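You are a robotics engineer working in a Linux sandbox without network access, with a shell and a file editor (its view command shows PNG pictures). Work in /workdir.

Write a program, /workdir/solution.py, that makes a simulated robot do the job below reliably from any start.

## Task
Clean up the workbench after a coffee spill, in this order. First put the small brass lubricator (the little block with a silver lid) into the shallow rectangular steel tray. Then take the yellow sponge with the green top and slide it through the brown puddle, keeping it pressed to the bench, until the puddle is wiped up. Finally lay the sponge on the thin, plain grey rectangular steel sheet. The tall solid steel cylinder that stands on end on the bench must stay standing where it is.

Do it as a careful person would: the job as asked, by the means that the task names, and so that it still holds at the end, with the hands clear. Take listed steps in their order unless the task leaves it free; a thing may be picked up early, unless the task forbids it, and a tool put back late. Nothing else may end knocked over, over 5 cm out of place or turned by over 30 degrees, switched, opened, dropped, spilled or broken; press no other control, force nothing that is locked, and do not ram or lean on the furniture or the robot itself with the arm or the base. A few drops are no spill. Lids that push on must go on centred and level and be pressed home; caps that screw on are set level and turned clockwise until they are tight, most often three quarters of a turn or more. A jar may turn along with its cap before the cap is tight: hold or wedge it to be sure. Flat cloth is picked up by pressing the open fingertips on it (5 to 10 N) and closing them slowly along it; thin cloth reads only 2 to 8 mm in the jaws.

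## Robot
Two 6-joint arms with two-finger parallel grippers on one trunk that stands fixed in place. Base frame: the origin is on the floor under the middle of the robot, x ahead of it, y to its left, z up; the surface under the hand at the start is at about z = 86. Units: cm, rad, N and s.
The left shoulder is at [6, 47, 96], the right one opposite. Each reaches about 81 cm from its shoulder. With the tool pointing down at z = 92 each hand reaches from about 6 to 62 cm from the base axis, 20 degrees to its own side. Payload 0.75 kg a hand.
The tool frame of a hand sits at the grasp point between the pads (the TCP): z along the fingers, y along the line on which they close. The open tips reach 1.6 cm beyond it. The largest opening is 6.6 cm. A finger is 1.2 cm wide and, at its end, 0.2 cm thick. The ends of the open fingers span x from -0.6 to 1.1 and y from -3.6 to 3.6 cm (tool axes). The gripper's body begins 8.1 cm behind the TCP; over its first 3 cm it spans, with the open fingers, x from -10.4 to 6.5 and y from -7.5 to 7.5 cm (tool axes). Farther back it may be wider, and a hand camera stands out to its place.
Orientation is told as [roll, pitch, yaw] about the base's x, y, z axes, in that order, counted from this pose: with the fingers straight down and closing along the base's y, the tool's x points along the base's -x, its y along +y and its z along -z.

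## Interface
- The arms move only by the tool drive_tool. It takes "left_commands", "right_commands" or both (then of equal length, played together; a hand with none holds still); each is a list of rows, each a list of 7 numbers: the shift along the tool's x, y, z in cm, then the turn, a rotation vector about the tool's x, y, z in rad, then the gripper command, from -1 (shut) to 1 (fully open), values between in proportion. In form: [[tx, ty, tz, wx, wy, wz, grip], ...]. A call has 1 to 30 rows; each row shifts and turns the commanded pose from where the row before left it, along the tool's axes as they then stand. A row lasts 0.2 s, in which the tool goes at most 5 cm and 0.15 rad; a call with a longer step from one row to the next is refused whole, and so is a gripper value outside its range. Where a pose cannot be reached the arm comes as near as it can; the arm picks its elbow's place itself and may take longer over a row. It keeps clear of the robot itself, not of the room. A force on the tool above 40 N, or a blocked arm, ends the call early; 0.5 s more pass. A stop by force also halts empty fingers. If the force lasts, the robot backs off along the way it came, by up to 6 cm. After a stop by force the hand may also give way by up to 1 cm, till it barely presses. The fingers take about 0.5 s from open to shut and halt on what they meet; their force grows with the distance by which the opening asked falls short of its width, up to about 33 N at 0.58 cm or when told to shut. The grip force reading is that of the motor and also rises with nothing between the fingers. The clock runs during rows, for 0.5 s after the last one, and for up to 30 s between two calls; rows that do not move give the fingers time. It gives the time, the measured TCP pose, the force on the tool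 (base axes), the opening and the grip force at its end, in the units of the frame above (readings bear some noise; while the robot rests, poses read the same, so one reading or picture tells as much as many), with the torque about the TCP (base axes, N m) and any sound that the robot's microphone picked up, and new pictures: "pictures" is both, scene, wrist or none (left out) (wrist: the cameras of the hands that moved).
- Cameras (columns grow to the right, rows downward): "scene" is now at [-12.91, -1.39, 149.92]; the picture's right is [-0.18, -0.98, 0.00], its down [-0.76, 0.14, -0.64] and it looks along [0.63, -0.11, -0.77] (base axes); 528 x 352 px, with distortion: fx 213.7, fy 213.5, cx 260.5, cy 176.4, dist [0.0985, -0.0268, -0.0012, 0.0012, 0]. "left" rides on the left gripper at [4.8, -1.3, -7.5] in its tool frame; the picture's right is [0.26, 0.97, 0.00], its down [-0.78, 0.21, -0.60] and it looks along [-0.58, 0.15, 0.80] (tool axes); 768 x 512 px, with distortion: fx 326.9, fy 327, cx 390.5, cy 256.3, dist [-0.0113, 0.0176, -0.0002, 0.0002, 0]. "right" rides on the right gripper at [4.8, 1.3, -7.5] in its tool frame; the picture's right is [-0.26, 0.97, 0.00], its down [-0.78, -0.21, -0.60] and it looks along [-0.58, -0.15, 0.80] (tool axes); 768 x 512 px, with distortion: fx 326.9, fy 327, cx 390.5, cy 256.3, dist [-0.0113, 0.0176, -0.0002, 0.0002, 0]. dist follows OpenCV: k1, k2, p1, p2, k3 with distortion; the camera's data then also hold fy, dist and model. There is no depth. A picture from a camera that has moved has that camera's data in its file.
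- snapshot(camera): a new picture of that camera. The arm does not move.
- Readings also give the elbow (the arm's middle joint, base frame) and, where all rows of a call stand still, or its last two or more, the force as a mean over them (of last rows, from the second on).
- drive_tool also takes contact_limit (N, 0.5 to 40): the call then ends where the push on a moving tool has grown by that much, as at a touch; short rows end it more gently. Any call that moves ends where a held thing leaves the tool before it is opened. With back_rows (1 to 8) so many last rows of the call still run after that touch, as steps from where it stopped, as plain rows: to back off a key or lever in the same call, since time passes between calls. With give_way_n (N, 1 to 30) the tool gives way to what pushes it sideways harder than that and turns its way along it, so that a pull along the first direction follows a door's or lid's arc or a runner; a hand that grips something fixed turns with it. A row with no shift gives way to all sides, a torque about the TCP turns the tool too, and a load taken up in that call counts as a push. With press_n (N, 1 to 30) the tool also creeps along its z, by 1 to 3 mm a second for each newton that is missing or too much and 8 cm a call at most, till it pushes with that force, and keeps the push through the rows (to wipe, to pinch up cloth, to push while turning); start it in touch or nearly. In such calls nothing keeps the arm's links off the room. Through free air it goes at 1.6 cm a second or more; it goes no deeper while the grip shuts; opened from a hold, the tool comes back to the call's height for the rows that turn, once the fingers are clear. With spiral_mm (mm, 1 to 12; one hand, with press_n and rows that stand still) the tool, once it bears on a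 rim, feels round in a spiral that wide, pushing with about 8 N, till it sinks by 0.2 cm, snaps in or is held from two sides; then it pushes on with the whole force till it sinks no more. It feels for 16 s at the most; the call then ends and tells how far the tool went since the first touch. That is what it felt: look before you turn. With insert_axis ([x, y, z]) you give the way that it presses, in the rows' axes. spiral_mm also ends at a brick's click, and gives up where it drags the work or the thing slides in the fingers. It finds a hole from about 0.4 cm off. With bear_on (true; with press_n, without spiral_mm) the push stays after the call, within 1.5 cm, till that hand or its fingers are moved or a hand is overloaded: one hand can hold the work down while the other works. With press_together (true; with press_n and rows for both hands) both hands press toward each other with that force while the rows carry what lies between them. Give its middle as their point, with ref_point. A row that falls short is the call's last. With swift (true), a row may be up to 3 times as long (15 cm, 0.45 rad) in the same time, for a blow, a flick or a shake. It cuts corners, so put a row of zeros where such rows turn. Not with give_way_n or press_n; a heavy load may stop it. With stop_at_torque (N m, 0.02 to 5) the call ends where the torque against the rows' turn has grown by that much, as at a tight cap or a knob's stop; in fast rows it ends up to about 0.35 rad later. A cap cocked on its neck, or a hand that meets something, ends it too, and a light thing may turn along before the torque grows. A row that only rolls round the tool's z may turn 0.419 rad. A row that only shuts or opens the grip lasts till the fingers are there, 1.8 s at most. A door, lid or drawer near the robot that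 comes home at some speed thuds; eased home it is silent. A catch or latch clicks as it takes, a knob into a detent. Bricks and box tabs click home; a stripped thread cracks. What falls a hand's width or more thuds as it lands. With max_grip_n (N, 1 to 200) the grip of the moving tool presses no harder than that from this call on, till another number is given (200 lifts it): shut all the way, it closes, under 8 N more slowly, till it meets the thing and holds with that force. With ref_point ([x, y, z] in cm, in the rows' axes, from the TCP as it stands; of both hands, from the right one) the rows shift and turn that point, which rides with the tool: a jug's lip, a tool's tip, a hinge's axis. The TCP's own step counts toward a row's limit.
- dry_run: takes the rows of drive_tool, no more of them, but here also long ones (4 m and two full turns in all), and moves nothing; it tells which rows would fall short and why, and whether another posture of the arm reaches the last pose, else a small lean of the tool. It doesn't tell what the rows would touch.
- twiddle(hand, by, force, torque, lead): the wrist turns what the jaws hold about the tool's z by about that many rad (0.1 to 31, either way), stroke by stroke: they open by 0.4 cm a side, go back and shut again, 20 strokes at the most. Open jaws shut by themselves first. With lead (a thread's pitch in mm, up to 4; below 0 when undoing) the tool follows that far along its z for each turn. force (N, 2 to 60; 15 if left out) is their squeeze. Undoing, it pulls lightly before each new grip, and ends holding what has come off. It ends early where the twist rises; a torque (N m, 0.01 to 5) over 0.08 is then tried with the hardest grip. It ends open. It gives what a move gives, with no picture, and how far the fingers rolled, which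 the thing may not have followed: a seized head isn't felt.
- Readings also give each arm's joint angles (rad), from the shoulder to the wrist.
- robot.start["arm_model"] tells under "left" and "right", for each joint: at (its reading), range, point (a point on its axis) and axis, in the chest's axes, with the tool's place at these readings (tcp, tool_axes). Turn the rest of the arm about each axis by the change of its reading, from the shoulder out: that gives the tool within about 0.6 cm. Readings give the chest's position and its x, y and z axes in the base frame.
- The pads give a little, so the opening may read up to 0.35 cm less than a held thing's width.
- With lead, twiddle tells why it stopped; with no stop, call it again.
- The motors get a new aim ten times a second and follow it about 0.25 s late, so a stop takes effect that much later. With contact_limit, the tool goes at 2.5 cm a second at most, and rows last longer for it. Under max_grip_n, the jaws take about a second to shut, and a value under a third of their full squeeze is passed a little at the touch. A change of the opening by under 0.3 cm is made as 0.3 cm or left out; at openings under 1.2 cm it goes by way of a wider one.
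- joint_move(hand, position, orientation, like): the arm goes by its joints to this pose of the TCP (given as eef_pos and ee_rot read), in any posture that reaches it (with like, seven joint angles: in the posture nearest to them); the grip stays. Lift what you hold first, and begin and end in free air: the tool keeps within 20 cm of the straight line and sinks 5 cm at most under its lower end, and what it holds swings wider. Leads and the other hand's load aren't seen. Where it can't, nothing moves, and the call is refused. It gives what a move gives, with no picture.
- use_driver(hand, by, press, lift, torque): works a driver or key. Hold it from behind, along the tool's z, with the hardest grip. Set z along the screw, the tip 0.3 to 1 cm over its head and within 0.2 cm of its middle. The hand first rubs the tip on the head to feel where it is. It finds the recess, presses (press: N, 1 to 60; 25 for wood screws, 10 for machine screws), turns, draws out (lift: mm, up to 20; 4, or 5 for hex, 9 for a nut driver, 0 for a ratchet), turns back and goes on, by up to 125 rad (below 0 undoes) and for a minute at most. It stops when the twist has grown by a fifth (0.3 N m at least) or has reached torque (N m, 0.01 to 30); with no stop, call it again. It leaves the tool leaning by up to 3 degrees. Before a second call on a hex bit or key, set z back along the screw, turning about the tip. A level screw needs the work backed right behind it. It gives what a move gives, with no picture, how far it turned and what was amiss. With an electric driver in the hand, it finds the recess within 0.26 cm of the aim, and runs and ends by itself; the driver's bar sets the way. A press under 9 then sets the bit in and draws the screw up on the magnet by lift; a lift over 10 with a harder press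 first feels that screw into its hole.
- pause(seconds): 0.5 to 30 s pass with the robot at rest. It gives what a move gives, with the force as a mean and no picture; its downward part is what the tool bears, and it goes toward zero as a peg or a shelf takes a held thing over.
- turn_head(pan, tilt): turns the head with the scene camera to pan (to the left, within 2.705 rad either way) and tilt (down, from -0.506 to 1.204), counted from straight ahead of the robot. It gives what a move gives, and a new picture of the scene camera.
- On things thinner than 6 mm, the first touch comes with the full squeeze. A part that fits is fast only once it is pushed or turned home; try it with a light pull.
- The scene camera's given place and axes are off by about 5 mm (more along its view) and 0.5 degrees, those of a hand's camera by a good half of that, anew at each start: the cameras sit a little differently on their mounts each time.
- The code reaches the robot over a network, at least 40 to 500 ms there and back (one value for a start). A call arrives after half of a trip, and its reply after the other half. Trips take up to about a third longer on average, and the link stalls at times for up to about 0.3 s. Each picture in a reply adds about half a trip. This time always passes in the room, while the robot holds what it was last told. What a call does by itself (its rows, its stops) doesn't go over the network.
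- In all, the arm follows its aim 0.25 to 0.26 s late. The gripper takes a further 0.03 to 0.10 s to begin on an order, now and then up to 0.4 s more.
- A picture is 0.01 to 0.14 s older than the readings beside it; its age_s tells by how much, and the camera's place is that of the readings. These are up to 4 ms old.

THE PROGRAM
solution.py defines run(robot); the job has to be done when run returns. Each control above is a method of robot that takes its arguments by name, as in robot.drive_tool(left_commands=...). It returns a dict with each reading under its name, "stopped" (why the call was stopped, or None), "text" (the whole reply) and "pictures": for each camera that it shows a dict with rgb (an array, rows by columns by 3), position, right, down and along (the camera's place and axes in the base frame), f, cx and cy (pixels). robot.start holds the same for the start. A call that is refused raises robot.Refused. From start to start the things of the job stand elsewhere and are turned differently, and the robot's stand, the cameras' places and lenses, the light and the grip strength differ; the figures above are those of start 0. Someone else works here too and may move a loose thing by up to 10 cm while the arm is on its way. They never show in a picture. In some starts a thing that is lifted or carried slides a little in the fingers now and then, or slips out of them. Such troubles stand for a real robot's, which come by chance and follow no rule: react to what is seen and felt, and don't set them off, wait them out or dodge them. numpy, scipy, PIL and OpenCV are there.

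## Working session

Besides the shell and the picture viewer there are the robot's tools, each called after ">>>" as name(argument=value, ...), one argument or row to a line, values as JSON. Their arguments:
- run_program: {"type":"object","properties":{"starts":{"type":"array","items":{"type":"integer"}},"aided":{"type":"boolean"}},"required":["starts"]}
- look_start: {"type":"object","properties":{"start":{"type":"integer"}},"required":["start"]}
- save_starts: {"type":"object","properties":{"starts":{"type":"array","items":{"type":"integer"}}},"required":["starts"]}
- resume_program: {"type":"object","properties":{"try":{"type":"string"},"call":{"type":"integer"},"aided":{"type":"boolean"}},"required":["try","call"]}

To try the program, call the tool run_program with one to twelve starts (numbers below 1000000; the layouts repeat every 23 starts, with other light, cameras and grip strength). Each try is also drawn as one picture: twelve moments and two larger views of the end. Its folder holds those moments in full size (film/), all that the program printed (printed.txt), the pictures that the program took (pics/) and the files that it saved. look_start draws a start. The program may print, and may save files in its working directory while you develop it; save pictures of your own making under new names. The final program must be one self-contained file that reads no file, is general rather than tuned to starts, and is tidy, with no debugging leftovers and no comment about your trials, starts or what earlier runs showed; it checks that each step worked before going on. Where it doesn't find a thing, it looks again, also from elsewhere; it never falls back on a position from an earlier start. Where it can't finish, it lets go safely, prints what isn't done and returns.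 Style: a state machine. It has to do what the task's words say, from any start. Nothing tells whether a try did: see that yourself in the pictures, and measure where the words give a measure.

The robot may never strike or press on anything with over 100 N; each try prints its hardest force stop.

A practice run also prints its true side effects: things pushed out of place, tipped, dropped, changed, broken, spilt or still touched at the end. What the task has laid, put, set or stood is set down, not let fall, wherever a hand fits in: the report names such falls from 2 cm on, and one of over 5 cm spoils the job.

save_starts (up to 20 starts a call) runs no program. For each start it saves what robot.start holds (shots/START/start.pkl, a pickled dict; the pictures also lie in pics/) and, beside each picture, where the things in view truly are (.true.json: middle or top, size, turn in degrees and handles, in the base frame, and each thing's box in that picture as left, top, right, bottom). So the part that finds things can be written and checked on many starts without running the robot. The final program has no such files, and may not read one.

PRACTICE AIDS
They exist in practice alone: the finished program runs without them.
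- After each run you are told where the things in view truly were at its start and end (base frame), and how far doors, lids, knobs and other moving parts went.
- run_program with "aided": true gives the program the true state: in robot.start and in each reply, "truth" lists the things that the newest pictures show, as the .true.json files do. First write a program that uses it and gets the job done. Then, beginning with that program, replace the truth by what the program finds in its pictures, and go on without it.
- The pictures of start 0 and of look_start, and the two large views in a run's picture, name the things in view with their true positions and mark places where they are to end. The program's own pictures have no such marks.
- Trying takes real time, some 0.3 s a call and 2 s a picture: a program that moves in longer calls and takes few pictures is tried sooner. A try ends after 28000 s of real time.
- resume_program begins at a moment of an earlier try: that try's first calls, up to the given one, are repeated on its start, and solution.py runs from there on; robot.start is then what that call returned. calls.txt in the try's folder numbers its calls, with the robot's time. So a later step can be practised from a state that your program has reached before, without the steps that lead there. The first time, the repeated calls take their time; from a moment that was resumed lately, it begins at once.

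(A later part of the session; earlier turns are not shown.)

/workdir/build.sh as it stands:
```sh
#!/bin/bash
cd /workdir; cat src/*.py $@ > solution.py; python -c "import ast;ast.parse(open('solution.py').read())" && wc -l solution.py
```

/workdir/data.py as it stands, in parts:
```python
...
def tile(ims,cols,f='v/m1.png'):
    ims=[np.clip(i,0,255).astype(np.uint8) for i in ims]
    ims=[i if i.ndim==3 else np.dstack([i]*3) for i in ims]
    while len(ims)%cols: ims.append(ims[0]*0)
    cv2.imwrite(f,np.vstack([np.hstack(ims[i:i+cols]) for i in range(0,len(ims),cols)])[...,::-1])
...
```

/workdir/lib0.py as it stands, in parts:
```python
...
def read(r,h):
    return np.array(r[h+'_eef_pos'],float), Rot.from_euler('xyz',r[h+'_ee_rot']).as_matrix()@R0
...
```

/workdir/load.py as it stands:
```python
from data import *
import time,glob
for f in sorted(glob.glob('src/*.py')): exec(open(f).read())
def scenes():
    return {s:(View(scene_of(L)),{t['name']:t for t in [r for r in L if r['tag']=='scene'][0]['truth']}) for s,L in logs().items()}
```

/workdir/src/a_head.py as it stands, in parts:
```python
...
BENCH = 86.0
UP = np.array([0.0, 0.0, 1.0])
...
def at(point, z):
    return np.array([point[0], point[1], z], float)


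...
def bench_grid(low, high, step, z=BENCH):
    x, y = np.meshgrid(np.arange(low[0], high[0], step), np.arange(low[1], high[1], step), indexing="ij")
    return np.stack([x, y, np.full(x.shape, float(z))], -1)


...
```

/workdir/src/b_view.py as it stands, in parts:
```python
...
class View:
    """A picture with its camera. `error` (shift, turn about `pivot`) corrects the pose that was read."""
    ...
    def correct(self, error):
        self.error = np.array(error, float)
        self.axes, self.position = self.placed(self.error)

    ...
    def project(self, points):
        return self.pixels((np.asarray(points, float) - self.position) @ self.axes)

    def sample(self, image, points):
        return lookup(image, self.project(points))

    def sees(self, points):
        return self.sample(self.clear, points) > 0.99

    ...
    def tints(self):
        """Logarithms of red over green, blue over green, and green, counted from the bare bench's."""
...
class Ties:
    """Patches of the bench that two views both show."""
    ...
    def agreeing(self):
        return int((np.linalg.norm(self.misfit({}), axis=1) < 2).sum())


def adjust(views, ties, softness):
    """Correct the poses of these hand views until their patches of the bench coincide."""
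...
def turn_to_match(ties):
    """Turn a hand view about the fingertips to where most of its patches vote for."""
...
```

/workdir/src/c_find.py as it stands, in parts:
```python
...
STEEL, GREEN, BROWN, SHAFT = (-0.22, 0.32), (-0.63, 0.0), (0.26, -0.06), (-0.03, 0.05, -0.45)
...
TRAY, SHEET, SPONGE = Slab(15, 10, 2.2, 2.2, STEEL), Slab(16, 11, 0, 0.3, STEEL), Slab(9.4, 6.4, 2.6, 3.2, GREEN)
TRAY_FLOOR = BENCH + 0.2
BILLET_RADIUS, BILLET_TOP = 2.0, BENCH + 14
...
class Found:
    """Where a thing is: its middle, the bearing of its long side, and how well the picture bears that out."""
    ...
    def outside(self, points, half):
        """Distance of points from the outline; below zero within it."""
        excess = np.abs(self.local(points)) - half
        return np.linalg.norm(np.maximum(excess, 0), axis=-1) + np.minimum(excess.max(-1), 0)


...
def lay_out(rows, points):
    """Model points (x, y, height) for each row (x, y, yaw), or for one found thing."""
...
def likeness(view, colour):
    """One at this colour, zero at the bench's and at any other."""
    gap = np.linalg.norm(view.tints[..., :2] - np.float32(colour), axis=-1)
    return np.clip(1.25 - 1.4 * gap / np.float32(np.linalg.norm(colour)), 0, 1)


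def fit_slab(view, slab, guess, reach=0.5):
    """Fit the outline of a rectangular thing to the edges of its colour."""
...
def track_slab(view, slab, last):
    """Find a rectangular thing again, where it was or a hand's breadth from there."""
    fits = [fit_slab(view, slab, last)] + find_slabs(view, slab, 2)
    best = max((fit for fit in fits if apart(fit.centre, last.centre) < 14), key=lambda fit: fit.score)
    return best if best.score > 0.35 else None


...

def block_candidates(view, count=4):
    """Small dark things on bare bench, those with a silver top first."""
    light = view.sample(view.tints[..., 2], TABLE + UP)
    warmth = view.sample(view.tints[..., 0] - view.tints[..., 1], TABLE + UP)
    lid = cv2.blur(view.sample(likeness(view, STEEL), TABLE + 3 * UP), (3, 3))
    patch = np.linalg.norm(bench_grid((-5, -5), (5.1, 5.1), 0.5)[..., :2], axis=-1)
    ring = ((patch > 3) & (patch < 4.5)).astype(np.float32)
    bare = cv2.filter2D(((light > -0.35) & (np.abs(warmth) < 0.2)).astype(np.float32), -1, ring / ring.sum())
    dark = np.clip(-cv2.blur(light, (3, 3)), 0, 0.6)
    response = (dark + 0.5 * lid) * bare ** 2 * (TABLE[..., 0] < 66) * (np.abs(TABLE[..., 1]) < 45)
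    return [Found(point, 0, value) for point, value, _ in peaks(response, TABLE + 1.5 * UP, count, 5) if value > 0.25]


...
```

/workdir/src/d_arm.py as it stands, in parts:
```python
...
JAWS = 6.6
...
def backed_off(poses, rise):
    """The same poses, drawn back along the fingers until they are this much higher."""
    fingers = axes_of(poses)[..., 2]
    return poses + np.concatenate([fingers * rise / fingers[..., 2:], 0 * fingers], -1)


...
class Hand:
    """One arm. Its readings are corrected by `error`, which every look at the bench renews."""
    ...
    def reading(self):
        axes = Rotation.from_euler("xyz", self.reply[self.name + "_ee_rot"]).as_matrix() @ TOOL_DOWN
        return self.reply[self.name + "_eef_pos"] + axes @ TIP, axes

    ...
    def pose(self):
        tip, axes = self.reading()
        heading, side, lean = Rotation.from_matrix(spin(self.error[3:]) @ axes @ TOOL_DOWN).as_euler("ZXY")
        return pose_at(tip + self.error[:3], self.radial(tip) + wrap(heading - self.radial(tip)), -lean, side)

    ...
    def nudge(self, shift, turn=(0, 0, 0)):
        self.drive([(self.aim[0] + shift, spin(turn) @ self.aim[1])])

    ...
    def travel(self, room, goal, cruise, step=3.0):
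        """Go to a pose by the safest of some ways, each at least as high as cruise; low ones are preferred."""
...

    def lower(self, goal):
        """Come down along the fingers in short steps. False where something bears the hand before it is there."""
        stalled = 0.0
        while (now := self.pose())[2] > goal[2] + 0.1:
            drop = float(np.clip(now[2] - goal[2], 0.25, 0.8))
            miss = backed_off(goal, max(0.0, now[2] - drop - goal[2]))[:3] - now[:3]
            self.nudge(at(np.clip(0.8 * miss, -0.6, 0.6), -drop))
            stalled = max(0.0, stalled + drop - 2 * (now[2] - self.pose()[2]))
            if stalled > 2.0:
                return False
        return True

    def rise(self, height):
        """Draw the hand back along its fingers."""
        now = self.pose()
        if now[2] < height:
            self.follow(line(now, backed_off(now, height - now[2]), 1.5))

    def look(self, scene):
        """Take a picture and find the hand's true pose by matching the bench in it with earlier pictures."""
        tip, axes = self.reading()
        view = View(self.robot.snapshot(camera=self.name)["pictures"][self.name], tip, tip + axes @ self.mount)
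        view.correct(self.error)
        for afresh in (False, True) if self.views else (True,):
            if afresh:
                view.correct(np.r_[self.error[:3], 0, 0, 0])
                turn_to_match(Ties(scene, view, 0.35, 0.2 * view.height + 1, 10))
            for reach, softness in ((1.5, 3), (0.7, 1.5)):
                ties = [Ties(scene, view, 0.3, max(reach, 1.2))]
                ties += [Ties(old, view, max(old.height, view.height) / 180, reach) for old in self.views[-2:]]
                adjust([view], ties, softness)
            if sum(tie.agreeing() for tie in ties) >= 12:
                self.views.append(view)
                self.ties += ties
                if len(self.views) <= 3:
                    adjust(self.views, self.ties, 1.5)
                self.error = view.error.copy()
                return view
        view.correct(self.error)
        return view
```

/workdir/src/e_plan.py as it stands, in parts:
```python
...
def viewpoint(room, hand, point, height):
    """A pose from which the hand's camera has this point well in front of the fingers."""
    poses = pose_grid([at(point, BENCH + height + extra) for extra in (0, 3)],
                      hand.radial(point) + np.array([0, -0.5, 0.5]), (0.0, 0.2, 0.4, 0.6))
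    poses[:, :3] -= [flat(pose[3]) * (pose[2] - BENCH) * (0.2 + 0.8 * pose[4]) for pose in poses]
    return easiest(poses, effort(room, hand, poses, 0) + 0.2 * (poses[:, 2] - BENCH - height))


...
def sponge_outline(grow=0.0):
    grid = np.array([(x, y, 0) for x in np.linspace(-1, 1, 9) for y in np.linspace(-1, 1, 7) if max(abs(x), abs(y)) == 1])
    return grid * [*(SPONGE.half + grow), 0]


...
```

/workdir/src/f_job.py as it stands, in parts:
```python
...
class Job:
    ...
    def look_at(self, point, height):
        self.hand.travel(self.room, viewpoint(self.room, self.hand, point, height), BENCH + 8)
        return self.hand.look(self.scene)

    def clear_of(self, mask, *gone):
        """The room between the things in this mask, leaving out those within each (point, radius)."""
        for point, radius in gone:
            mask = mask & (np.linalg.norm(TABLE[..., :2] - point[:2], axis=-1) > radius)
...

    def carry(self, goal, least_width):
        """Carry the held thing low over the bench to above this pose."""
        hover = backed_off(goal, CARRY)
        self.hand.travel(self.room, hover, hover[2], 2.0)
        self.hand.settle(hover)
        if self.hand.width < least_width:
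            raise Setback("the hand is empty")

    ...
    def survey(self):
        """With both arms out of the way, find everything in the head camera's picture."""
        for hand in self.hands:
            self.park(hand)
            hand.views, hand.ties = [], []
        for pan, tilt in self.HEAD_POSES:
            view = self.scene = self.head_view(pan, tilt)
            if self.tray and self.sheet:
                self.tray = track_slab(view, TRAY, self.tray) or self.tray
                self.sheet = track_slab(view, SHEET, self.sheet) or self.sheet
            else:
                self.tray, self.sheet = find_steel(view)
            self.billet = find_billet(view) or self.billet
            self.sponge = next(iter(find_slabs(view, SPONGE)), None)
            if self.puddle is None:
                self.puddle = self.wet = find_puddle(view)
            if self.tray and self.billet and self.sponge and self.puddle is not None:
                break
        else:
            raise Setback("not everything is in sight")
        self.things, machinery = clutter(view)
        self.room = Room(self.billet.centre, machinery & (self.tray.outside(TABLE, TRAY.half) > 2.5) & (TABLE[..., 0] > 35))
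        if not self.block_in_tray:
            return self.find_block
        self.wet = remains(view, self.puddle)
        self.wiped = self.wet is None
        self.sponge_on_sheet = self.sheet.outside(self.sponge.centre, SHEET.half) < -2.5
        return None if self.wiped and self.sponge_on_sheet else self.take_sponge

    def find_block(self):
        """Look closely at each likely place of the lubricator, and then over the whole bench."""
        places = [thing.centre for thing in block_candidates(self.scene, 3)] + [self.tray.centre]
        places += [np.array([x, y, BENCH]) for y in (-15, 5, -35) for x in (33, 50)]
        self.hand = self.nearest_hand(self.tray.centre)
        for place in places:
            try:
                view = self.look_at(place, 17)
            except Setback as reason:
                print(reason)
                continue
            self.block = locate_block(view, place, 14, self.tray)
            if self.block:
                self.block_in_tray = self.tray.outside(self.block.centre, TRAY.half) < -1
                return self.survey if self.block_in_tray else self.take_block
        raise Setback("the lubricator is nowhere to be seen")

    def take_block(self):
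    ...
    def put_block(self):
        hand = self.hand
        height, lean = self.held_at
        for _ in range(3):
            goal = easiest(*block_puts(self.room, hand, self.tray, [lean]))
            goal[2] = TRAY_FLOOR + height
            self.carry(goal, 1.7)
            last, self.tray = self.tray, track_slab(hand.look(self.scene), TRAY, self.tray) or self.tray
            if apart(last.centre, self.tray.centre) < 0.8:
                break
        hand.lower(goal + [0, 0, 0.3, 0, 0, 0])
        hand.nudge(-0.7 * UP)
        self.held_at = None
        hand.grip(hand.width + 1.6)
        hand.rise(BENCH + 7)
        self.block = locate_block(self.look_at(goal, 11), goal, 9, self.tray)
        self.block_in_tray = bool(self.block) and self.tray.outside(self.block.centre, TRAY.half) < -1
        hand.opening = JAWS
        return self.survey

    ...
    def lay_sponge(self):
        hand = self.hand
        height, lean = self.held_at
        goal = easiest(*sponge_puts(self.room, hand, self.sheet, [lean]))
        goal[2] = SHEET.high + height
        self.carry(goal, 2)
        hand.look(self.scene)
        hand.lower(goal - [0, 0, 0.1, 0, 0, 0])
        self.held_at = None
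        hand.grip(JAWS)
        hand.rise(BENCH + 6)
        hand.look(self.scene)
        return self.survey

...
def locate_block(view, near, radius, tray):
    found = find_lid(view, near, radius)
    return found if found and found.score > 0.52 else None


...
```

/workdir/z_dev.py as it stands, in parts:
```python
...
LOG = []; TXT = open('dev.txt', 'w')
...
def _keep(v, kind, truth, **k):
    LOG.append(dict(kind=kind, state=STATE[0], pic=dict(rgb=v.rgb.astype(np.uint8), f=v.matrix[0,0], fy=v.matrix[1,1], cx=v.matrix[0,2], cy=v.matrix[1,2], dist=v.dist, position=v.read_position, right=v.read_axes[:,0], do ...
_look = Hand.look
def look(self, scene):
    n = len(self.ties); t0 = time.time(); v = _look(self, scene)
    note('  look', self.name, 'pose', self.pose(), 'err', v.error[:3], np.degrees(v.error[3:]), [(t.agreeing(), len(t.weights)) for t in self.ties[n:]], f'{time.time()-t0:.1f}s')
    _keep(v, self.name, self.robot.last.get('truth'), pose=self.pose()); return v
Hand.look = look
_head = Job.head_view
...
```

```bash
cd /workdir && wc -l src/*; head -75 runs/008_start0/dev.txt | cut -c1-210
cat > lg.py <<'E'
# usage: lg.py rundir [cols scale] [indices/filters]
import sys
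from data import *
d=sys.argv[1]; L=[e for e in pickle.load(open(f'runs/{d}/log.pkl','rb')) if 'pic' in e]
cols=int(sys.argv[2]); sc=float(sys.argv[3]); sel=sys.argv[4:]
ims=[]
for i,e in enumerate(L):
    if sel and str(i) not in sel and e['state'] not in sel and e['kind'] not in sel: continue
    im=cv2.resize(e['pic']['rgb'],(int(768*sc),int(512*sc)),interpolation=cv2.INTER_AREA); cv2.putText(im,f"{i} {e['state']}",(3,15),0,.5,(255,255,0),1); ims.append(im)
tile(ims,cols)
E
python lg.py 008_start0 3 .5 0 1 2 3 4 5 6 7 8
```

```text
   67 src/a_head.py
  197 src/b_view.py
  224 src/c_find.py
  209 src/d_arm.py
  105 src/e_plan.py
  263 src/f_job.py
 1065 total
== survey #0 t=0
  #1 t=3.2 l n=12 p=[ 32.42  47.02 112.87] F=[9.7, -0.7, 7.4] w=6.6 gf=0.1  
  #2 t=6.2 r n=11 p=[ 32.77 -47.02 112.63] F=[12.0, 1.0, 7.7] w=6.6 gf=0.1  
== find_block #3 t=8
  #4 t=11.3 r n=13 p=[ 37.38 -16.85 104.78] F=[-11.6, -12.9, -6.9] w=6.6 gf=0.1  
  look right pose [ 36.96 -16.47 103.11   0.76   0.02   0.01] err [-0.13  0.64 -0.07] [ 0.64 -0.32 -0.17] [(44, 72)] 1.3s
   locate_block (array([ 39.38, -15.02,  87.5 ]), 152, 0.88)
== take_block #5 t=11
   matched [ 39.38 -15.02  87.    -0.49   0.     0.  ]
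  #6 t=15.5 r n=13 p=[ 39.87 -15.74  97.33] F=[-0.8, 0.8, 6.2] w=4.8 gf=0.0  
  #7 t=16.4 r n=1 p=[ 39.89 -15.83  96.66] F=[-0.4, 1.0, 5.5] w=4.8 gf=0.0  
  look right pose [ 39.48 -15.21  94.98  -0.49  -0.01  -0.  ] err [-0.05  0.45 -0.08] [ 0.49  0.32 -0.35] [(9, 30), (73, 89)] 1.3s
   locate_block (array([ 39.36, -14.93,  87.5 ]), 153, 0.86)
   matched [ 39.36 -14.93  87.    -0.47   0.     0.  ]
  #9 t=18.6 r n=3 p=[ 39.93 -15.45  92.56] F=[1.9, 1.5, 7.4] w=4.8 gf=0.1  
  #10 t=19.6 r n=1 p=[ 39.81 -15.55  91.92] F=[1.8, 1.0, 5.8] w=4.8 gf=0.1  
  look right pose [ 39.32 -14.99  90.24  -0.48   0.     0.01] err [-0.15  0.38 -0.08] [ 0.54  0.26 -0.45] [(7, 10), (42, 45), (203, 260)] 1.8s
   locate_block (array([ 39.4 , -14.99,  87.5 ]), 150, 0.88)
  #12 t=21.9 r n=1 p=[ 39.7 -15.6  91.5] F=[-5.8, -5.7, 0.7] w=4.8 gf=0.2  
  #13 t=22.9 r n=1 p=[ 39.72 -15.62  91.73] F=[-11.6, -11.2, -3.3] w=4.8 gf=0.1  
  #14 t=23.8 r n=1 p=[ 39.85 -15.47  91.29] F=[-6.1, -5.5, 2.6] w=4.8 gf=0.1  
  #15 t=24.7 r n=1 p=[ 40.05 -15.28  90.67] F=[1.2, 2.1, 5.8] w=4.8 gf=0.0  
  #16 t=25.7 r n=1 p=[ 39.96 -15.47  89.82] F=[2.2, 1.9, 6.1] w=4.8 gf=0.0  
  #17 t=26.6 r n=1 p=[ 39.89 -15.56  89.11] F=[0.8, 1.5, 6.3] w=4.8 gf=0.0  
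  #18 t=27.6 r n=1 p=[ 39.94 -15.52  88.65] F=[1.1, 1.2, 6.2] w=4.8 gf=0.1  
  #19 t=29.9 r n=7 p=[ 39.9  -15.6   88.49] F=[2.5, 3.0, 8.7] w=2.33 gf=32.6  
== put_block #19 t=30
  #20 t=33.5 r n=14 p=[ 55.32 -26.98  92.89] F=[-23.2, -8.6, -5.0] w=2.33 gf=32.8  
  #21 t=34.4 r n=1 p=[ 55.49 -27.04  92.96] F=[-23.9, -8.4, -5.8] w=2.33 gf=32.7  
  look right pose [ 55.25 -26.81  91.32   0.4   -0.     0.02] err [ 0.13  0.39 -0.04] [1.35 0.58 0.22] [(1, 2), (28, 47), (27, 46)] 2.0s
   track_slab (array([ 55.31, -27.19,  88.2 ]), 162, 0.4)
  #23 t=36.8 r n=1 p=[ 55.44 -27.06  92.22] F=[6.3, 1.9, 5.0] w=2.33 gf=33.1  
  #24 t=37.8 r n=1 p=[ 55.19 -27.14  91.19] F=[10.2, 4.6, 3.4] w=2.33 gf=33.6  
  #25 t=38.7 r n=1 p=[ 55.26 -27.11  90.64] F=[5.9, 0.7, 4.7] w=2.33 gf=33.5  
  #26 t=39.7 r n=1 p=[ 55.27 -27.09  90.08] F=[3.3, 0.9, 4.1] w=2.33 gf=33.1  
  #27 t=40.6 r n=1 p=[ 55.18 -27.08  89.28] F=[3.5, 1.0, 4.7] w=2.33 gf=32.8  
  #28 t=41.5 r n=1 p=[ 55.12 -27.04  88.98] F=[2.6, 0.2, 5.0] w=2.33 gf=33.3  
  #29 t=42.5 r n=1 p=[ 55.19 -27.05  88.8 ] F=[14.8, 5.9, 15.3] w=2.33 gf=33.3  
  #30 t=45.6 r n=7 p=[ 55.18 -27.05  88.81] F=[3.5, 0.8, 0.1] w=3.94 gf=0.1  
  #31 t=47.2 r n=4 p=[ 54.93 -27.12  92.49] F=[0.0, 1.3, -8.4] w=3.94 gf=0.1  
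  #32 t=48.9 r n=5 p=[ 53.26 -27.99  97.02] F=[26.2, 9.9, 3.3] w=3.94 gf=0.1  
  look right pose [ 53.01 -27.88  95.5    0.39  -0.03   0.02] err [0.16 0.3  0.07] [1.43 0.61 0.32] [(3, 5), (15, 31), (27, 61)] 1.8s
   locate_block None
== survey #33 t=49
  #34 t=53.4 r n=12 p=[ 32.79 -47.42 112.66] F=[14.2, 1.0, 6.6] w=6.6 gf=0.1  
   track_slab (array([ 54.94, -26.91,  88.2 ]), 162, 0.86)
   track_slab (array([53.84, 16.94, 86.3 ]), 89, 0.85)
== find_block #35 t=55
  #36 t=57.6 r n=9 p=[ 51.98 -39.47 104.6 ] F=[-19.1, -3.4, -9.3] w=6.6 gf=0.1  
  look right pose [ 51.42 -39.82 103.34   0.15   0.05   0.03] err [-0.18 -0.27  0.34] [ 2.46 -2.18 -0.67] [(14, 17)] 1.1s
   locate_block None
  #38 t=60.4 r n=7 p=[ 45.62 -29.46 103.15] F=[20.0, 8.0, 3.1] w=6.6 gf=0.0  
  look right pose [ 45.06 -29.56 101.91   0.43  -0.05   0.02] err [-0.1   0.13  0.32] [ 2.15 -0.53 -0.15] [(19, 28), (55, 91)] 1.5s
   locate_block None
  #40 t=63.1 r n=5 p=[ 49.69 -29.09 103.11] F=[19.5, 8.6, 5.1] w=6.6 gf=0.0  
  look right pose [ 50.31 -29.04 102.05   0.39   0.13   0.03] err [0.76 0.15 0.59] [ 2.06  1.9  -0.36] [(12, 19), (45, 74), (101, 156)] 1.7s
   locate_block None
  #42 t=67.0 r n=9 p=[ 30.61 -17.26 103.3 ] F=[12.3, 13.1, 1.5] w=6.6 gf=0.1  
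  look right pose [ 30.04 -16.76 103.81   0.88  -0.03  -0.  ] err [-0.36  0.88  2.1 ] [1.13 2.64 0.22] [(5, 39), (60, 91), (21, 49)] 1.9s
   locate_block None
  #44 t=70.4 r n=7 p=[ 45.08 -19.59 102.75] F=[-6.5, -5.6, 0.1] w=6.6 gf=0.1  
  look right pose [ 45.55 -18.78 102.26   0.63   0.21   0.  ] err [0.47 0.88 1.15] [ 1.33  2.15 -0.21] [(6, 16), (14, 93), (63, 141)] 1.8s
   locate_block None
  #46 t=74.2 r n=9 p=[ 29.79  -1.6  103.94] F=[-9.0, -19.8, -8.1] w=6.6 gf=0.0  
  look right pose [ 29.3    0.3  104.83   1.09   0.19   0.01] err [-0.52  1.99  2.54] [ 0.72  3.05 -0.08] [(0, 3), (161, 267), (34, 95)] 2.2s
   locate_block None
  #48 t=77.8 r n=7 p=[ 42.61  -6.16 100.53] F=[12.1, 15.8, 1.5] w=6.6 gf=0.0  
  look right pose [ 42.84  -4.2  100.34   0.86   0.58  -0.02] err [-0.19  1.58  1.36] [ 0.67  1.83 -0.93] [(0, 4), (25, 109), (72, 166)] 1.9s
   locate_block None
  #50 t=82.5 r n=13 p=[ 27.32 -35.91 103.19] F=[8.1, 8.0, 2.8] w=6.6 gf=0.1  
  look right pose [ 27.15 -35.45 101.48  -0.07   0.23   0.01] err [-0.15  0.46 -0.06] [ 0.79  0.06 -0.24] [(47, 60), (0, 0), (0, 0)] 1.6s
   locate_block None
  #52 t=86.3 r n=11 p=[ 47.   -36.34 104.89] F=[-16.8, -3.0, -8.5] w=6.6 gf=0.0  
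  look right pose [ 45.8  -36.14 103.07   0.26   0.06   0.01] err [-0.82  0.31 -0.22] [ 1.49 -2.88 -0.5 ] [(9, 22), (0, 0), (61, 87)] 1.5s
   locate_block None
```

View /workdir/v/m1.png

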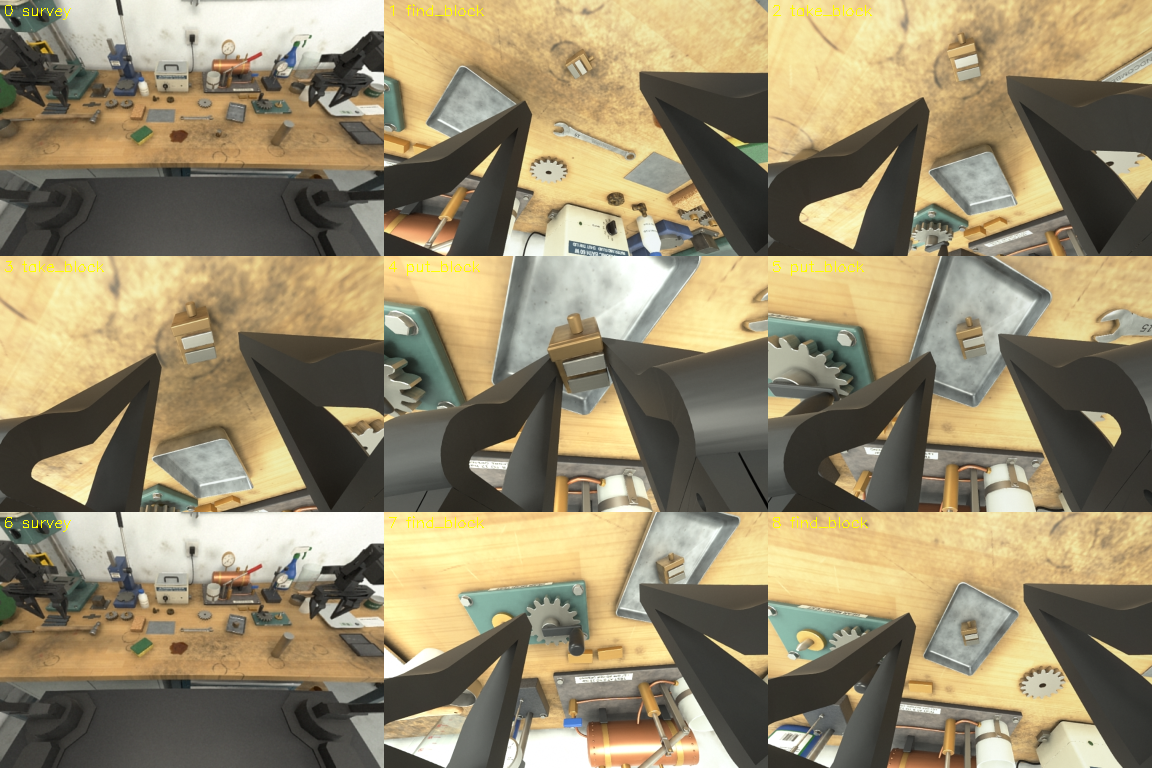

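```bash
cd /workdir && python - <<'E'
p='/workdir/src/d_arm.py'; s=open(p).read()
i=s.index('    def lower(self, goal):'); j=s.index('    def rise(self')
s=s[:i]+'''    def lower(self, goal, last=0.0, push=12.0):
        """Come down along the fingers to a pose, over the last stretch in short steps.

        Returns False where the upward force grows by push, or the hand stalls, before it is there."""
        stalled, free_force = 0.0, 10.0
        while (now := self.pose())[2] > goal[2] + 0.1:
            left = now[2] - goal[2]
            drop = float(np.clip(left - last, 0.3, 0.8))
            miss = backed_off(goal, max(0.0, left - drop))[:3] - now[:3]
            self.nudge(at(np.clip(0.7 * miss, -0.5, 0.5), -drop))
            sunk, force = now[2] - self.pose()[2], self.reply[self.name + "_wrist_force"][2]
            stalled = max(0.0, stalled + drop - 2 * sunk)
            if left - sunk > last - 0.15 and sunk > 0.5 * drop:
                free_force = force
            elif force - free_force > (push if left - sunk < last else 14) or stalled > 2.5:
                return False
        return True

'''+s[j:]
i=s.index('    def look(self, scene):')
s=s[:i]+'''    def glance(self):
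        tip, axes = self.reading()
        view = View(self.robot.snapshot(camera=self.name)["pictures"][self.name], tip, tip + axes @ self.mount)
        view.correct(self.error)
        return view

    def look(self, scene, afresh=False):
        """Take a picture and find the hand's true pose by matching the bench in it with earlier pictures."""
        view = self.glance()
        if afresh or not self.views:
            self.views, self.ties = [], []
            view.correct(np.zeros(6))
            turn_to_match(Ties(scene, view, 0.35, 0.2 * view.height + 1, 10))
        for reach, softness in ((1.5, 3), (0.7, 1.5)):
            ties = [Ties(scene, view, 0.3, max(reach, 1.2))]
            ties += [Ties(old, view, max(old.height, view.height) / 180, reach) for old in self.views[-2:]]
            adjust([view], ties, softness)
        if sum(tie.agreeing() for tie in ties) >= 10:
            self.views.append(view)
            self.ties += ties
            adjust(self.views, self.ties, 1.5)
            self.error = view.error.copy()
        view.correct(self.error)
        return view
'''
open(p,'w').write(s)

p='/workdir/src/c_find.py'; s=open(p).read()
s=s.replace("TRAY_FLOOR = BENCH + 0.2","TRAY_FLOOR = BENCH + 0.4")
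s=s.replace('''def block_candidates(''','''def brass_in_tray(view, tray):
    """Whether a lump of brass, with steel all round it, shows through the tray's opening."""
    grid = bench_grid(tray.centre[:2] - 12, tray.centre[:2] + 12, 0.2, TRAY.high)
    warmth = view.sample(view.tints[..., 0] - view.tints[..., 1], grid)
    brass = ((warmth > -0.2) & view.sees(grid) & (tray.outside(grid, TRAY.half) < -0.6)).astype(np.uint8)
    _, labels, stats, middles = cv2.connectedComponentsWithStats(cv2.morphologyEx(brass, cv2.MORPH_CLOSE, np.ones((5, 5))))
    print('brass', [(round(area * .04, 1), round(tray.outside(grid[int(i), int(j)], TRAY.half), 1)) for area, (j, i) in zip(stats[1:, cv2.CC_STAT_AREA], middles[1:])])
    return any(2.5 < area * 0.04 < 20 and tray.outside(grid[int(i), int(j)], TRAY.half) < -1.3
               for area, (j, i) in zip(stats[1:, cv2.CC_STAT_AREA], middles[1:]))


def block_candidates(''')
open(p,'w').write(s)

p='/workdir/src/f_job.py'; s=open(p).read()
s=s.replace("        return self.hand.look(self.scene)\n","        return self.hand.look(self.scene, afresh=True)\n")
s=s.replace("            hand.views, hand.ties = [], []\n","")
s=s.replace('''            self.block = locate_block(view, place, 14, self.tray)
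            if self.block:
                self.block_in_tray = self.tray.outside(self.block.centre, TRAY.half) < -1
                return self.survey if self.block_in_tray else self.take_block
''','''            self.block = locate_block(view, place, 14, self.tray)
            if self.block:
                return self.take_block
            if place is self.tray.centre and self.tray_holds_block(view):
                return self.survey
''')
s=s.replace('''    def carry(self''','''    def tray_holds_block(self, view):
        self.block_in_tray = brass_in_tray(view, track_slab(view, TRAY, self.tray) or self.tray)
        return self.block_in_tray

    def carry(self''')
s=s.replace("track_slab(hand.look(self.scene), TRAY, self.tray) or self.tray","track_slab(hand.glance(), TRAY, self.tray) or self.tray")
s=s.replace('''        hand.lower(goal + [0, 0, 0.3, 0, 0, 0])
        hand.nudge(-0.7 * UP)
''','''        hand.lower(backed_off(goal, -0.8), last=1.7, push=4)
''')
s=s.replace('''        hand.rise(BENCH + 7)
        self.block = locate_block(self.look_at(goal, 11), goal, 9, self.tray)
        self.block_in_tray = bool(self.block) and self.tray.outside(self.block.centre, TRAY.half) < -1
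        hand.opening = JAWS
''','''        hand.rise(BENCH + 5)
        hand.opening = JAWS
        hand.travel(self.room, viewpoint(self.room, hand, self.tray.centre, 12), BENCH + 8)
        self.tray_holds_block(hand.glance())
''')
s=s.replace('''        hand.look(self.scene)
        path[:, 2] -= min(0.5 + 0.2 * self.rounds, height - 0.4)
        self.rounds += 1
        hand.lower(path[0])
''','''        hand.lower(backed_off(path[0], 0.2 - height), last=height + 0.8, push=5 + self.rounds)
        self.rounds += 1
        path[:, 2] = hand.pose()[2]
''')
s=s.replace('''        hand.look(self.scene)
        hand.lower(goal - [0, 0, 0.1, 0, 0, 0])
''','''        track_slab(hand.glance(), SHEET, self.sheet)
        hand.lower(backed_off(goal, -0.7), last=1.6, push=2.5)
''')
s=s.replace('''        hand.rise(BENCH + 6)
        hand.look(self.scene)
''','''        hand.rise(BENCH + 6)
        track_slab(hand.glance(), SPONGE, Found(goal[:3], goal[3], 0))
''')
open(p,'w').write(s)

p='/workdir/z_dev.py'; s=open(p).read()
s=s.replace('''def look(self, scene):
    n = len(self.ties); t0 = time.time(); v = _look(self, scene)''','''_glance = Hand.glance
def glance(self):
    v = _glance(self); _keep(v, self.name, self.robot.last.get('truth'), pose=self.pose()); return v
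Hand.glance = glance
def look(self, scene, afresh=False):
    n = 0 if afresh else len(self.ties); t0 = time.time(); v = _look(self, scene, afresh)''')
s=s.replace("    _keep(v, self.name, self.robot.last.get('truth'), pose=self.pose()); return v\nHand.look","    LOG[-1].update(error=v.error, pose=self.pose()); return v\nHand.look")
open(p,'w').write(s)
E
./build.sh z_dev.py
```

```text
1140 solution.py
```

>>> run_program(
  starts=[0],
  aided=true,
)

```text
start 0: the program ran to its end; ended at 229 s after 146 calls; force stops 0; side effects: sponge was laid on the spill, not wiped over it; picture: runs/009_start0/film.png
truly, at the start (base frame, cm): brass lubricator middle [39.1, -15.4, 87.5], turned 62.0 degrees; steel parts tray middle [55.6, -27.6, 87.1], turned -18.0 degrees; sponge middle [38.0, 23.9, 87.6]; steel tender panel middle [54.1, 16.4, 86.1], turned -90.0 degrees; steel billet middle [34.6, -42.6, 93.0], turned -75.0 degrees; 15 mm spanner middle [52.0, -4.5, 86.4], turned -88.0 degrees; new change gear middle [65.0, -10.0, 86.6], turned -90.0 degrees; sanding block middle [55.5, 29.5, 87.5], turned -2.0 degrees; top tool chest drawer middle [41.6, -29.0, 66.5], slid to 0.0 (shut 0.0, open 37.5); mesh rig crank middle [61.0, -44.1, 90.0], turned to 0.0 degrees (shut 0.0, open 360.0)
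truly, at the end (base frame, cm): brass lubricator middle [54.8, -27.3, 87.9], turned 112.0 degrees; steel parts tray middle [55.6, -27.6, 87.1], turned -18.0 degrees; sponge middle [38.0, 23.9, 87.6]; steel tender panel middle [54.1, 16.4, 86.1], turned -90.0 degrees; steel billet middle [34.6, -42.6, 93.0], turned -75.0 degrees; hammer middle [51.5, 66.0, 87.6], turned -88.0 degrees; mesh rig crank middle [61.0, -44.1, 90.0], turned to 0.0 degrees (shut 0.0, open 360.0); sanding block middle [55.5, 29.5, 87.5], turned -2.0 degrees; bronze bush middle [63.0, 47.0, 88.2], slid to 0.0 (shut 0.0, open 1.3); gear with a started bush middle [63.0, 47.0, 87.0], turned -90.0 degrees; bronze bush middle [63.0, 38.0, 88.2], slid to 0.0 (shut 0.0, open 1.3); gear with a started bush middle [63.0, 38.0, 87.0], turned -90.0 degrees; spoke's cross strip middle [63.0, 59.0, 86.4], turned to 0.0 degrees (shut 0.0, open 360.0); spoke with an unset rivet middle [63.0, 59.0, 86.5], turned -85.0 degrees
truly, parts that move: top tool chest drawer slides from 0 (shut) to 375 (open) mm: 0 at the start, 0 to 0 on the way, 0 at the end; mesh rig crank turns from 0 (shut) to 360 (open) degrees: 0 at the start, 0 to 0 on the way, 0 at the end; bronze bush slides from 0 (shut) to 13 (open) mm: 0 at the start, 0 to 0 on the way, 0 at the end; spoke's cross strip turns from 0 (shut) to 360 (open) degrees: 0 at the start, 0 to 0 on the way, 0 at the end; second tool chest drawer slides from 0 (shut) to 375 (open) mm: 0 at the start, 0 to 0 on the way, 0 at the end; pump ram slides from 0 (shut) to 32 (open) mm: 0 at the start, 0 to 0 on the way, 0 at the end; test pump lever turns from 0 (shut) to 40 (open) degrees: -0 at the start, -0 to -0 on the way, -0 at the end; let-off valve turns from 0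 (shut) to 90 (open) degrees: 0 at the start, 0 to 0 on the way, 0 at the end
brass [(np.float64(6.3), np.float64(-4.7))]
take_sponge: the sponge is gone
take_sponge: the sponge is gone
take_sponge: the sponge is gone
take_sponge: the sponge is gone
take_sponge: the sponge is gone
take_sponge: the sponge is gone
take_sponge: the sponge is gone
take_sponge: the sponge is gone
take_sponge: the sponge is gone
Not done: the puddle is not wiped up
Not done: the sponge is not on the sheet
survey find_block take_block put_block survey take_sponge let_go survey take_sponge let_go survey take_sponge let_go survey take_sponge let_go survey take_sponge let_go survey take_sponge let_go survey take_sponge let_go survey take_sponge let_go survey take_sponge let_go survey t=229
```

```bash
cd /workdir && sed -n 28,56p runs/009_start0/dev.txt | cut -c1-200; cat >> load.py <<'E'
def runlog(d):
    L=pickle.load(open(f'runs/{d}/log.pkl','rb'))
    for e in L:
        if 'pic' in e:
            v=View(e['pic'],e['pivot']); v.correct(e['error']); e['view']=v; e['T']={t['name']:t for t in e['truth'] or []}
    return [e for e in L if 'pic' in e],[e for e in L if 'pic' not in e]
E
cat > t22.py <<'E'
exec(open('load.py').read())
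L,_=runlog('009_start0'); e=[e for e in L if e['kind']=='left'][0]; v=e['view']; c=np.array([38,24,89.2])
print(v.sample(v.tints,c),v.sample(v.rgb,c),v.sees(c))
tile([v.rgb,v.clear*255,likeness(v,GREEN)*255,likeness(v,STEEL)*255],2)
E
python t22.py
```

```text
  #20 t=33.3 r n=14 p=[ 55.33 -26.9   93.16] F=[-24.6, -8.8, -5.1] w=2.33 gf=32.8  
  #21 t=34.3 r n=1 p=[ 55.44 -27.02  93.16] F=[-3.1, -0.5, 1.5] w=2.33 gf=33.4  
   track_slab (array([ 55.12, -27.25,  88.2 ]), 162, 0.4)
  #23 t=35.7 r n=1 p=[ 55.56 -27.01  92.73] F=[3.5, 2.6, 5.4] w=2.33 gf=32.4  
  #24 t=36.6 r n=1 p=[ 55.48 -27.04  91.92] F=[5.1, 3.1, 4.6] w=2.33 gf=33.6  
  #25 t=37.6 r n=1 p=[ 55.5  -27.02  91.23] F=[2.8, 0.3, 5.4] w=2.33 gf=33.5  
  #26 t=38.5 r n=1 p=[ 55.45 -27.06  90.41] F=[2.8, 1.5, 4.2] w=2.33 gf=33.1  
  #27 t=39.4 r n=1 p=[ 55.38 -27.07  89.83] F=[2.5, 1.5, 4.7] w=2.33 gf=32.6  
  #28 t=40.4 r n=1 p=[ 55.38 -27.09  89.55] F=[3.3, 1.1, 4.7] w=2.33 gf=32.7  
  #29 t=41.3 r n=1 p=[ 55.38 -27.1   89.21] F=[3.2, 1.6, 4.4] w=2.33 gf=33.3  
  #30 t=42.2 r n=1 p=[ 55.4  -27.08  88.96] F=[3.0, 0.9, 4.2] w=2.33 gf=32.6  
  #31 t=43.2 r n=1 p=[ 55.41 -27.08  88.91] F=[-4.2, -1.3, 9.9] w=2.33 gf=33.2  
  #32 t=46.4 r n=7 p=[ 55.41 -27.09  88.91] F=[2.7, 0.5, 1.0] w=3.94 gf=0.0  
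  #33 t=47.7 r n=3 p=[ 55.26 -26.99  91.32] F=[-8.6, -2.9, -7.3] w=3.94 gf=0.1  
  #34 t=49.4 r n=5 p=[ 53.62 -28.13  98.02] F=[26.3, 11.2, 2.7] w=6.6 gf=0.1  
   track_slab (array([ 55.17, -27.39,  88.2 ]), 162, 0.68)
== survey #35 t=49
  #36 t=52.9 r n=11 p=[ 32.89 -47.34 112.54] F=[14.0, 1.9, 6.1] w=6.6 gf=0.1  
   track_slab (array([ 54.94, -26.88,  88.2 ]), 162, 0.86)
   track_slab (array([53.84, 16.94, 86.3 ]), 89, 0.85)
   remains 694
== take_sponge #37 t=54
  #38 t=57.1 l n=9 p=[ 35.09  26.57 104.67] F=[-11.1, 8.8, -6.3] w=6.6 gf=0.0  
  look left pose [ 35.04  27.97 103.2   -0.6   -0.05   0.05] err [0.29 1.18 0.13] [4.39 0.18 0.57] [(39, 60)] 1.1s
   track_slab (array([37.83, 24.5 , 89.2 ]), 139, 0.99)
   matched [37.83 24.5  87.4  -0.71  0.3   0.  ]
  #40 t=60.0 l n=7 p=[35.35 25.09 97.54] F=[12.7, -9.4, 3.3] w=6.6 gf=0.1  
  #41 t=60.9 l n=1 p=[35.24 25.24 97.84] F=[11.6, -8.8, 3.2] w=6.6 gf=0.0  
  look left pose [35.42 26.01 95.89 -0.73  0.29 -0.03] err [ 0.12  0.96 -0.31] [ 3.83  1.24 -0.71] [(17, 24), (125, 154)] 1.3s
[-0.68 -0.07 -0.44] [ 72.95 123.74  76.36] True
```

View /workdir/v/m1.png

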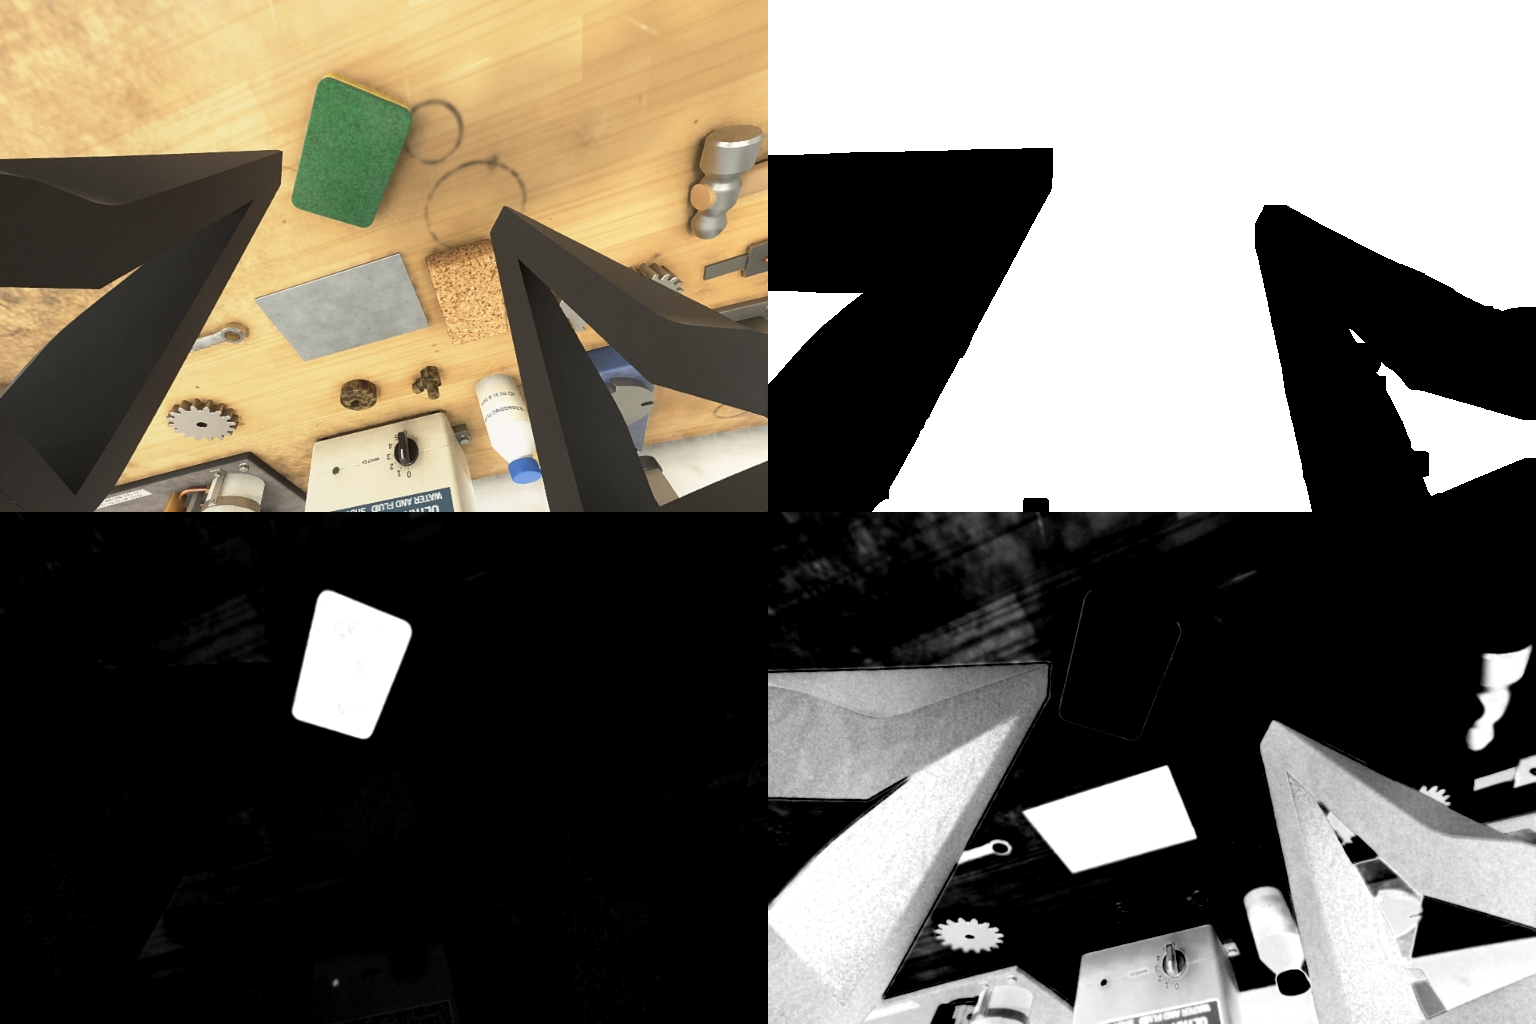

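```bash
cd /workdir && sed -n 57,66p runs/009_start0/dev.txt | cut -c1-200; cat > t22.py <<'E'
exec(open('load.py').read())
L,_=runlog('009_start0'); ims=[]
for e in [e for e in L if e['kind']=='left'][1:3]:
    v=e['view']; f=fit_slab(v,SPONGE,Found([37.83,24.5,89.2],np.radians(139),0)); print(f.centre,f.score)
    im=np.ascontiguousarray(v.rgb*(.5+.5*v.clear[...,None])).astype(np.uint8)
    for u in v.project(lay_out(f,sponge_outline()+[0,0,89.2])): cv2.circle(im,tuple(int(x) for x in u),3,(255,0,0),-1)
    ims.append(im)
tile(ims,2)
E
python t22.py
```

```text
   track_slab (array([37.84, 24.52, 89.2 ]), 139, 0.67)
   matched [37.84 24.52 87.4  -0.71  0.3   0.  ]
  #43 t=63.2 l n=3 p=[36.92 24.2  92.92] F=[3.2, -0.4, 6.6] w=6.6 gf=0.1  
  #44 t=64.1 l n=1 p=[36.9  24.22 92.18] F=[1.3, -1.3, 7.1] w=6.6 gf=0.1  
  look left pose [37.04 24.82 90.25 -0.72  0.31 -0.01] err [ 0.03  0.78 -0.29] [ 3.4   1.61 -1.31] [(1, 2), (30, 38), (108, 150)] 2.2s
   track_slab None
== let_go #45 t=64
  #46 t=67.4 l n=7 p=[36.86 24.23 91.96] F=[-1.3, 0.8, 2.3] w=6.6 gf=0.1  
  #47 t=68.7 l n=3 p=[35.54 25.02 94.92] F=[-1.8, 0.0, -9.2] w=6.6 gf=0.1  
== survey #47 t=69
[37.85 24.52 89.2 ] 0.6718798279762268
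[37.81 24.5  89.2 ] 0.31618258357048035
```

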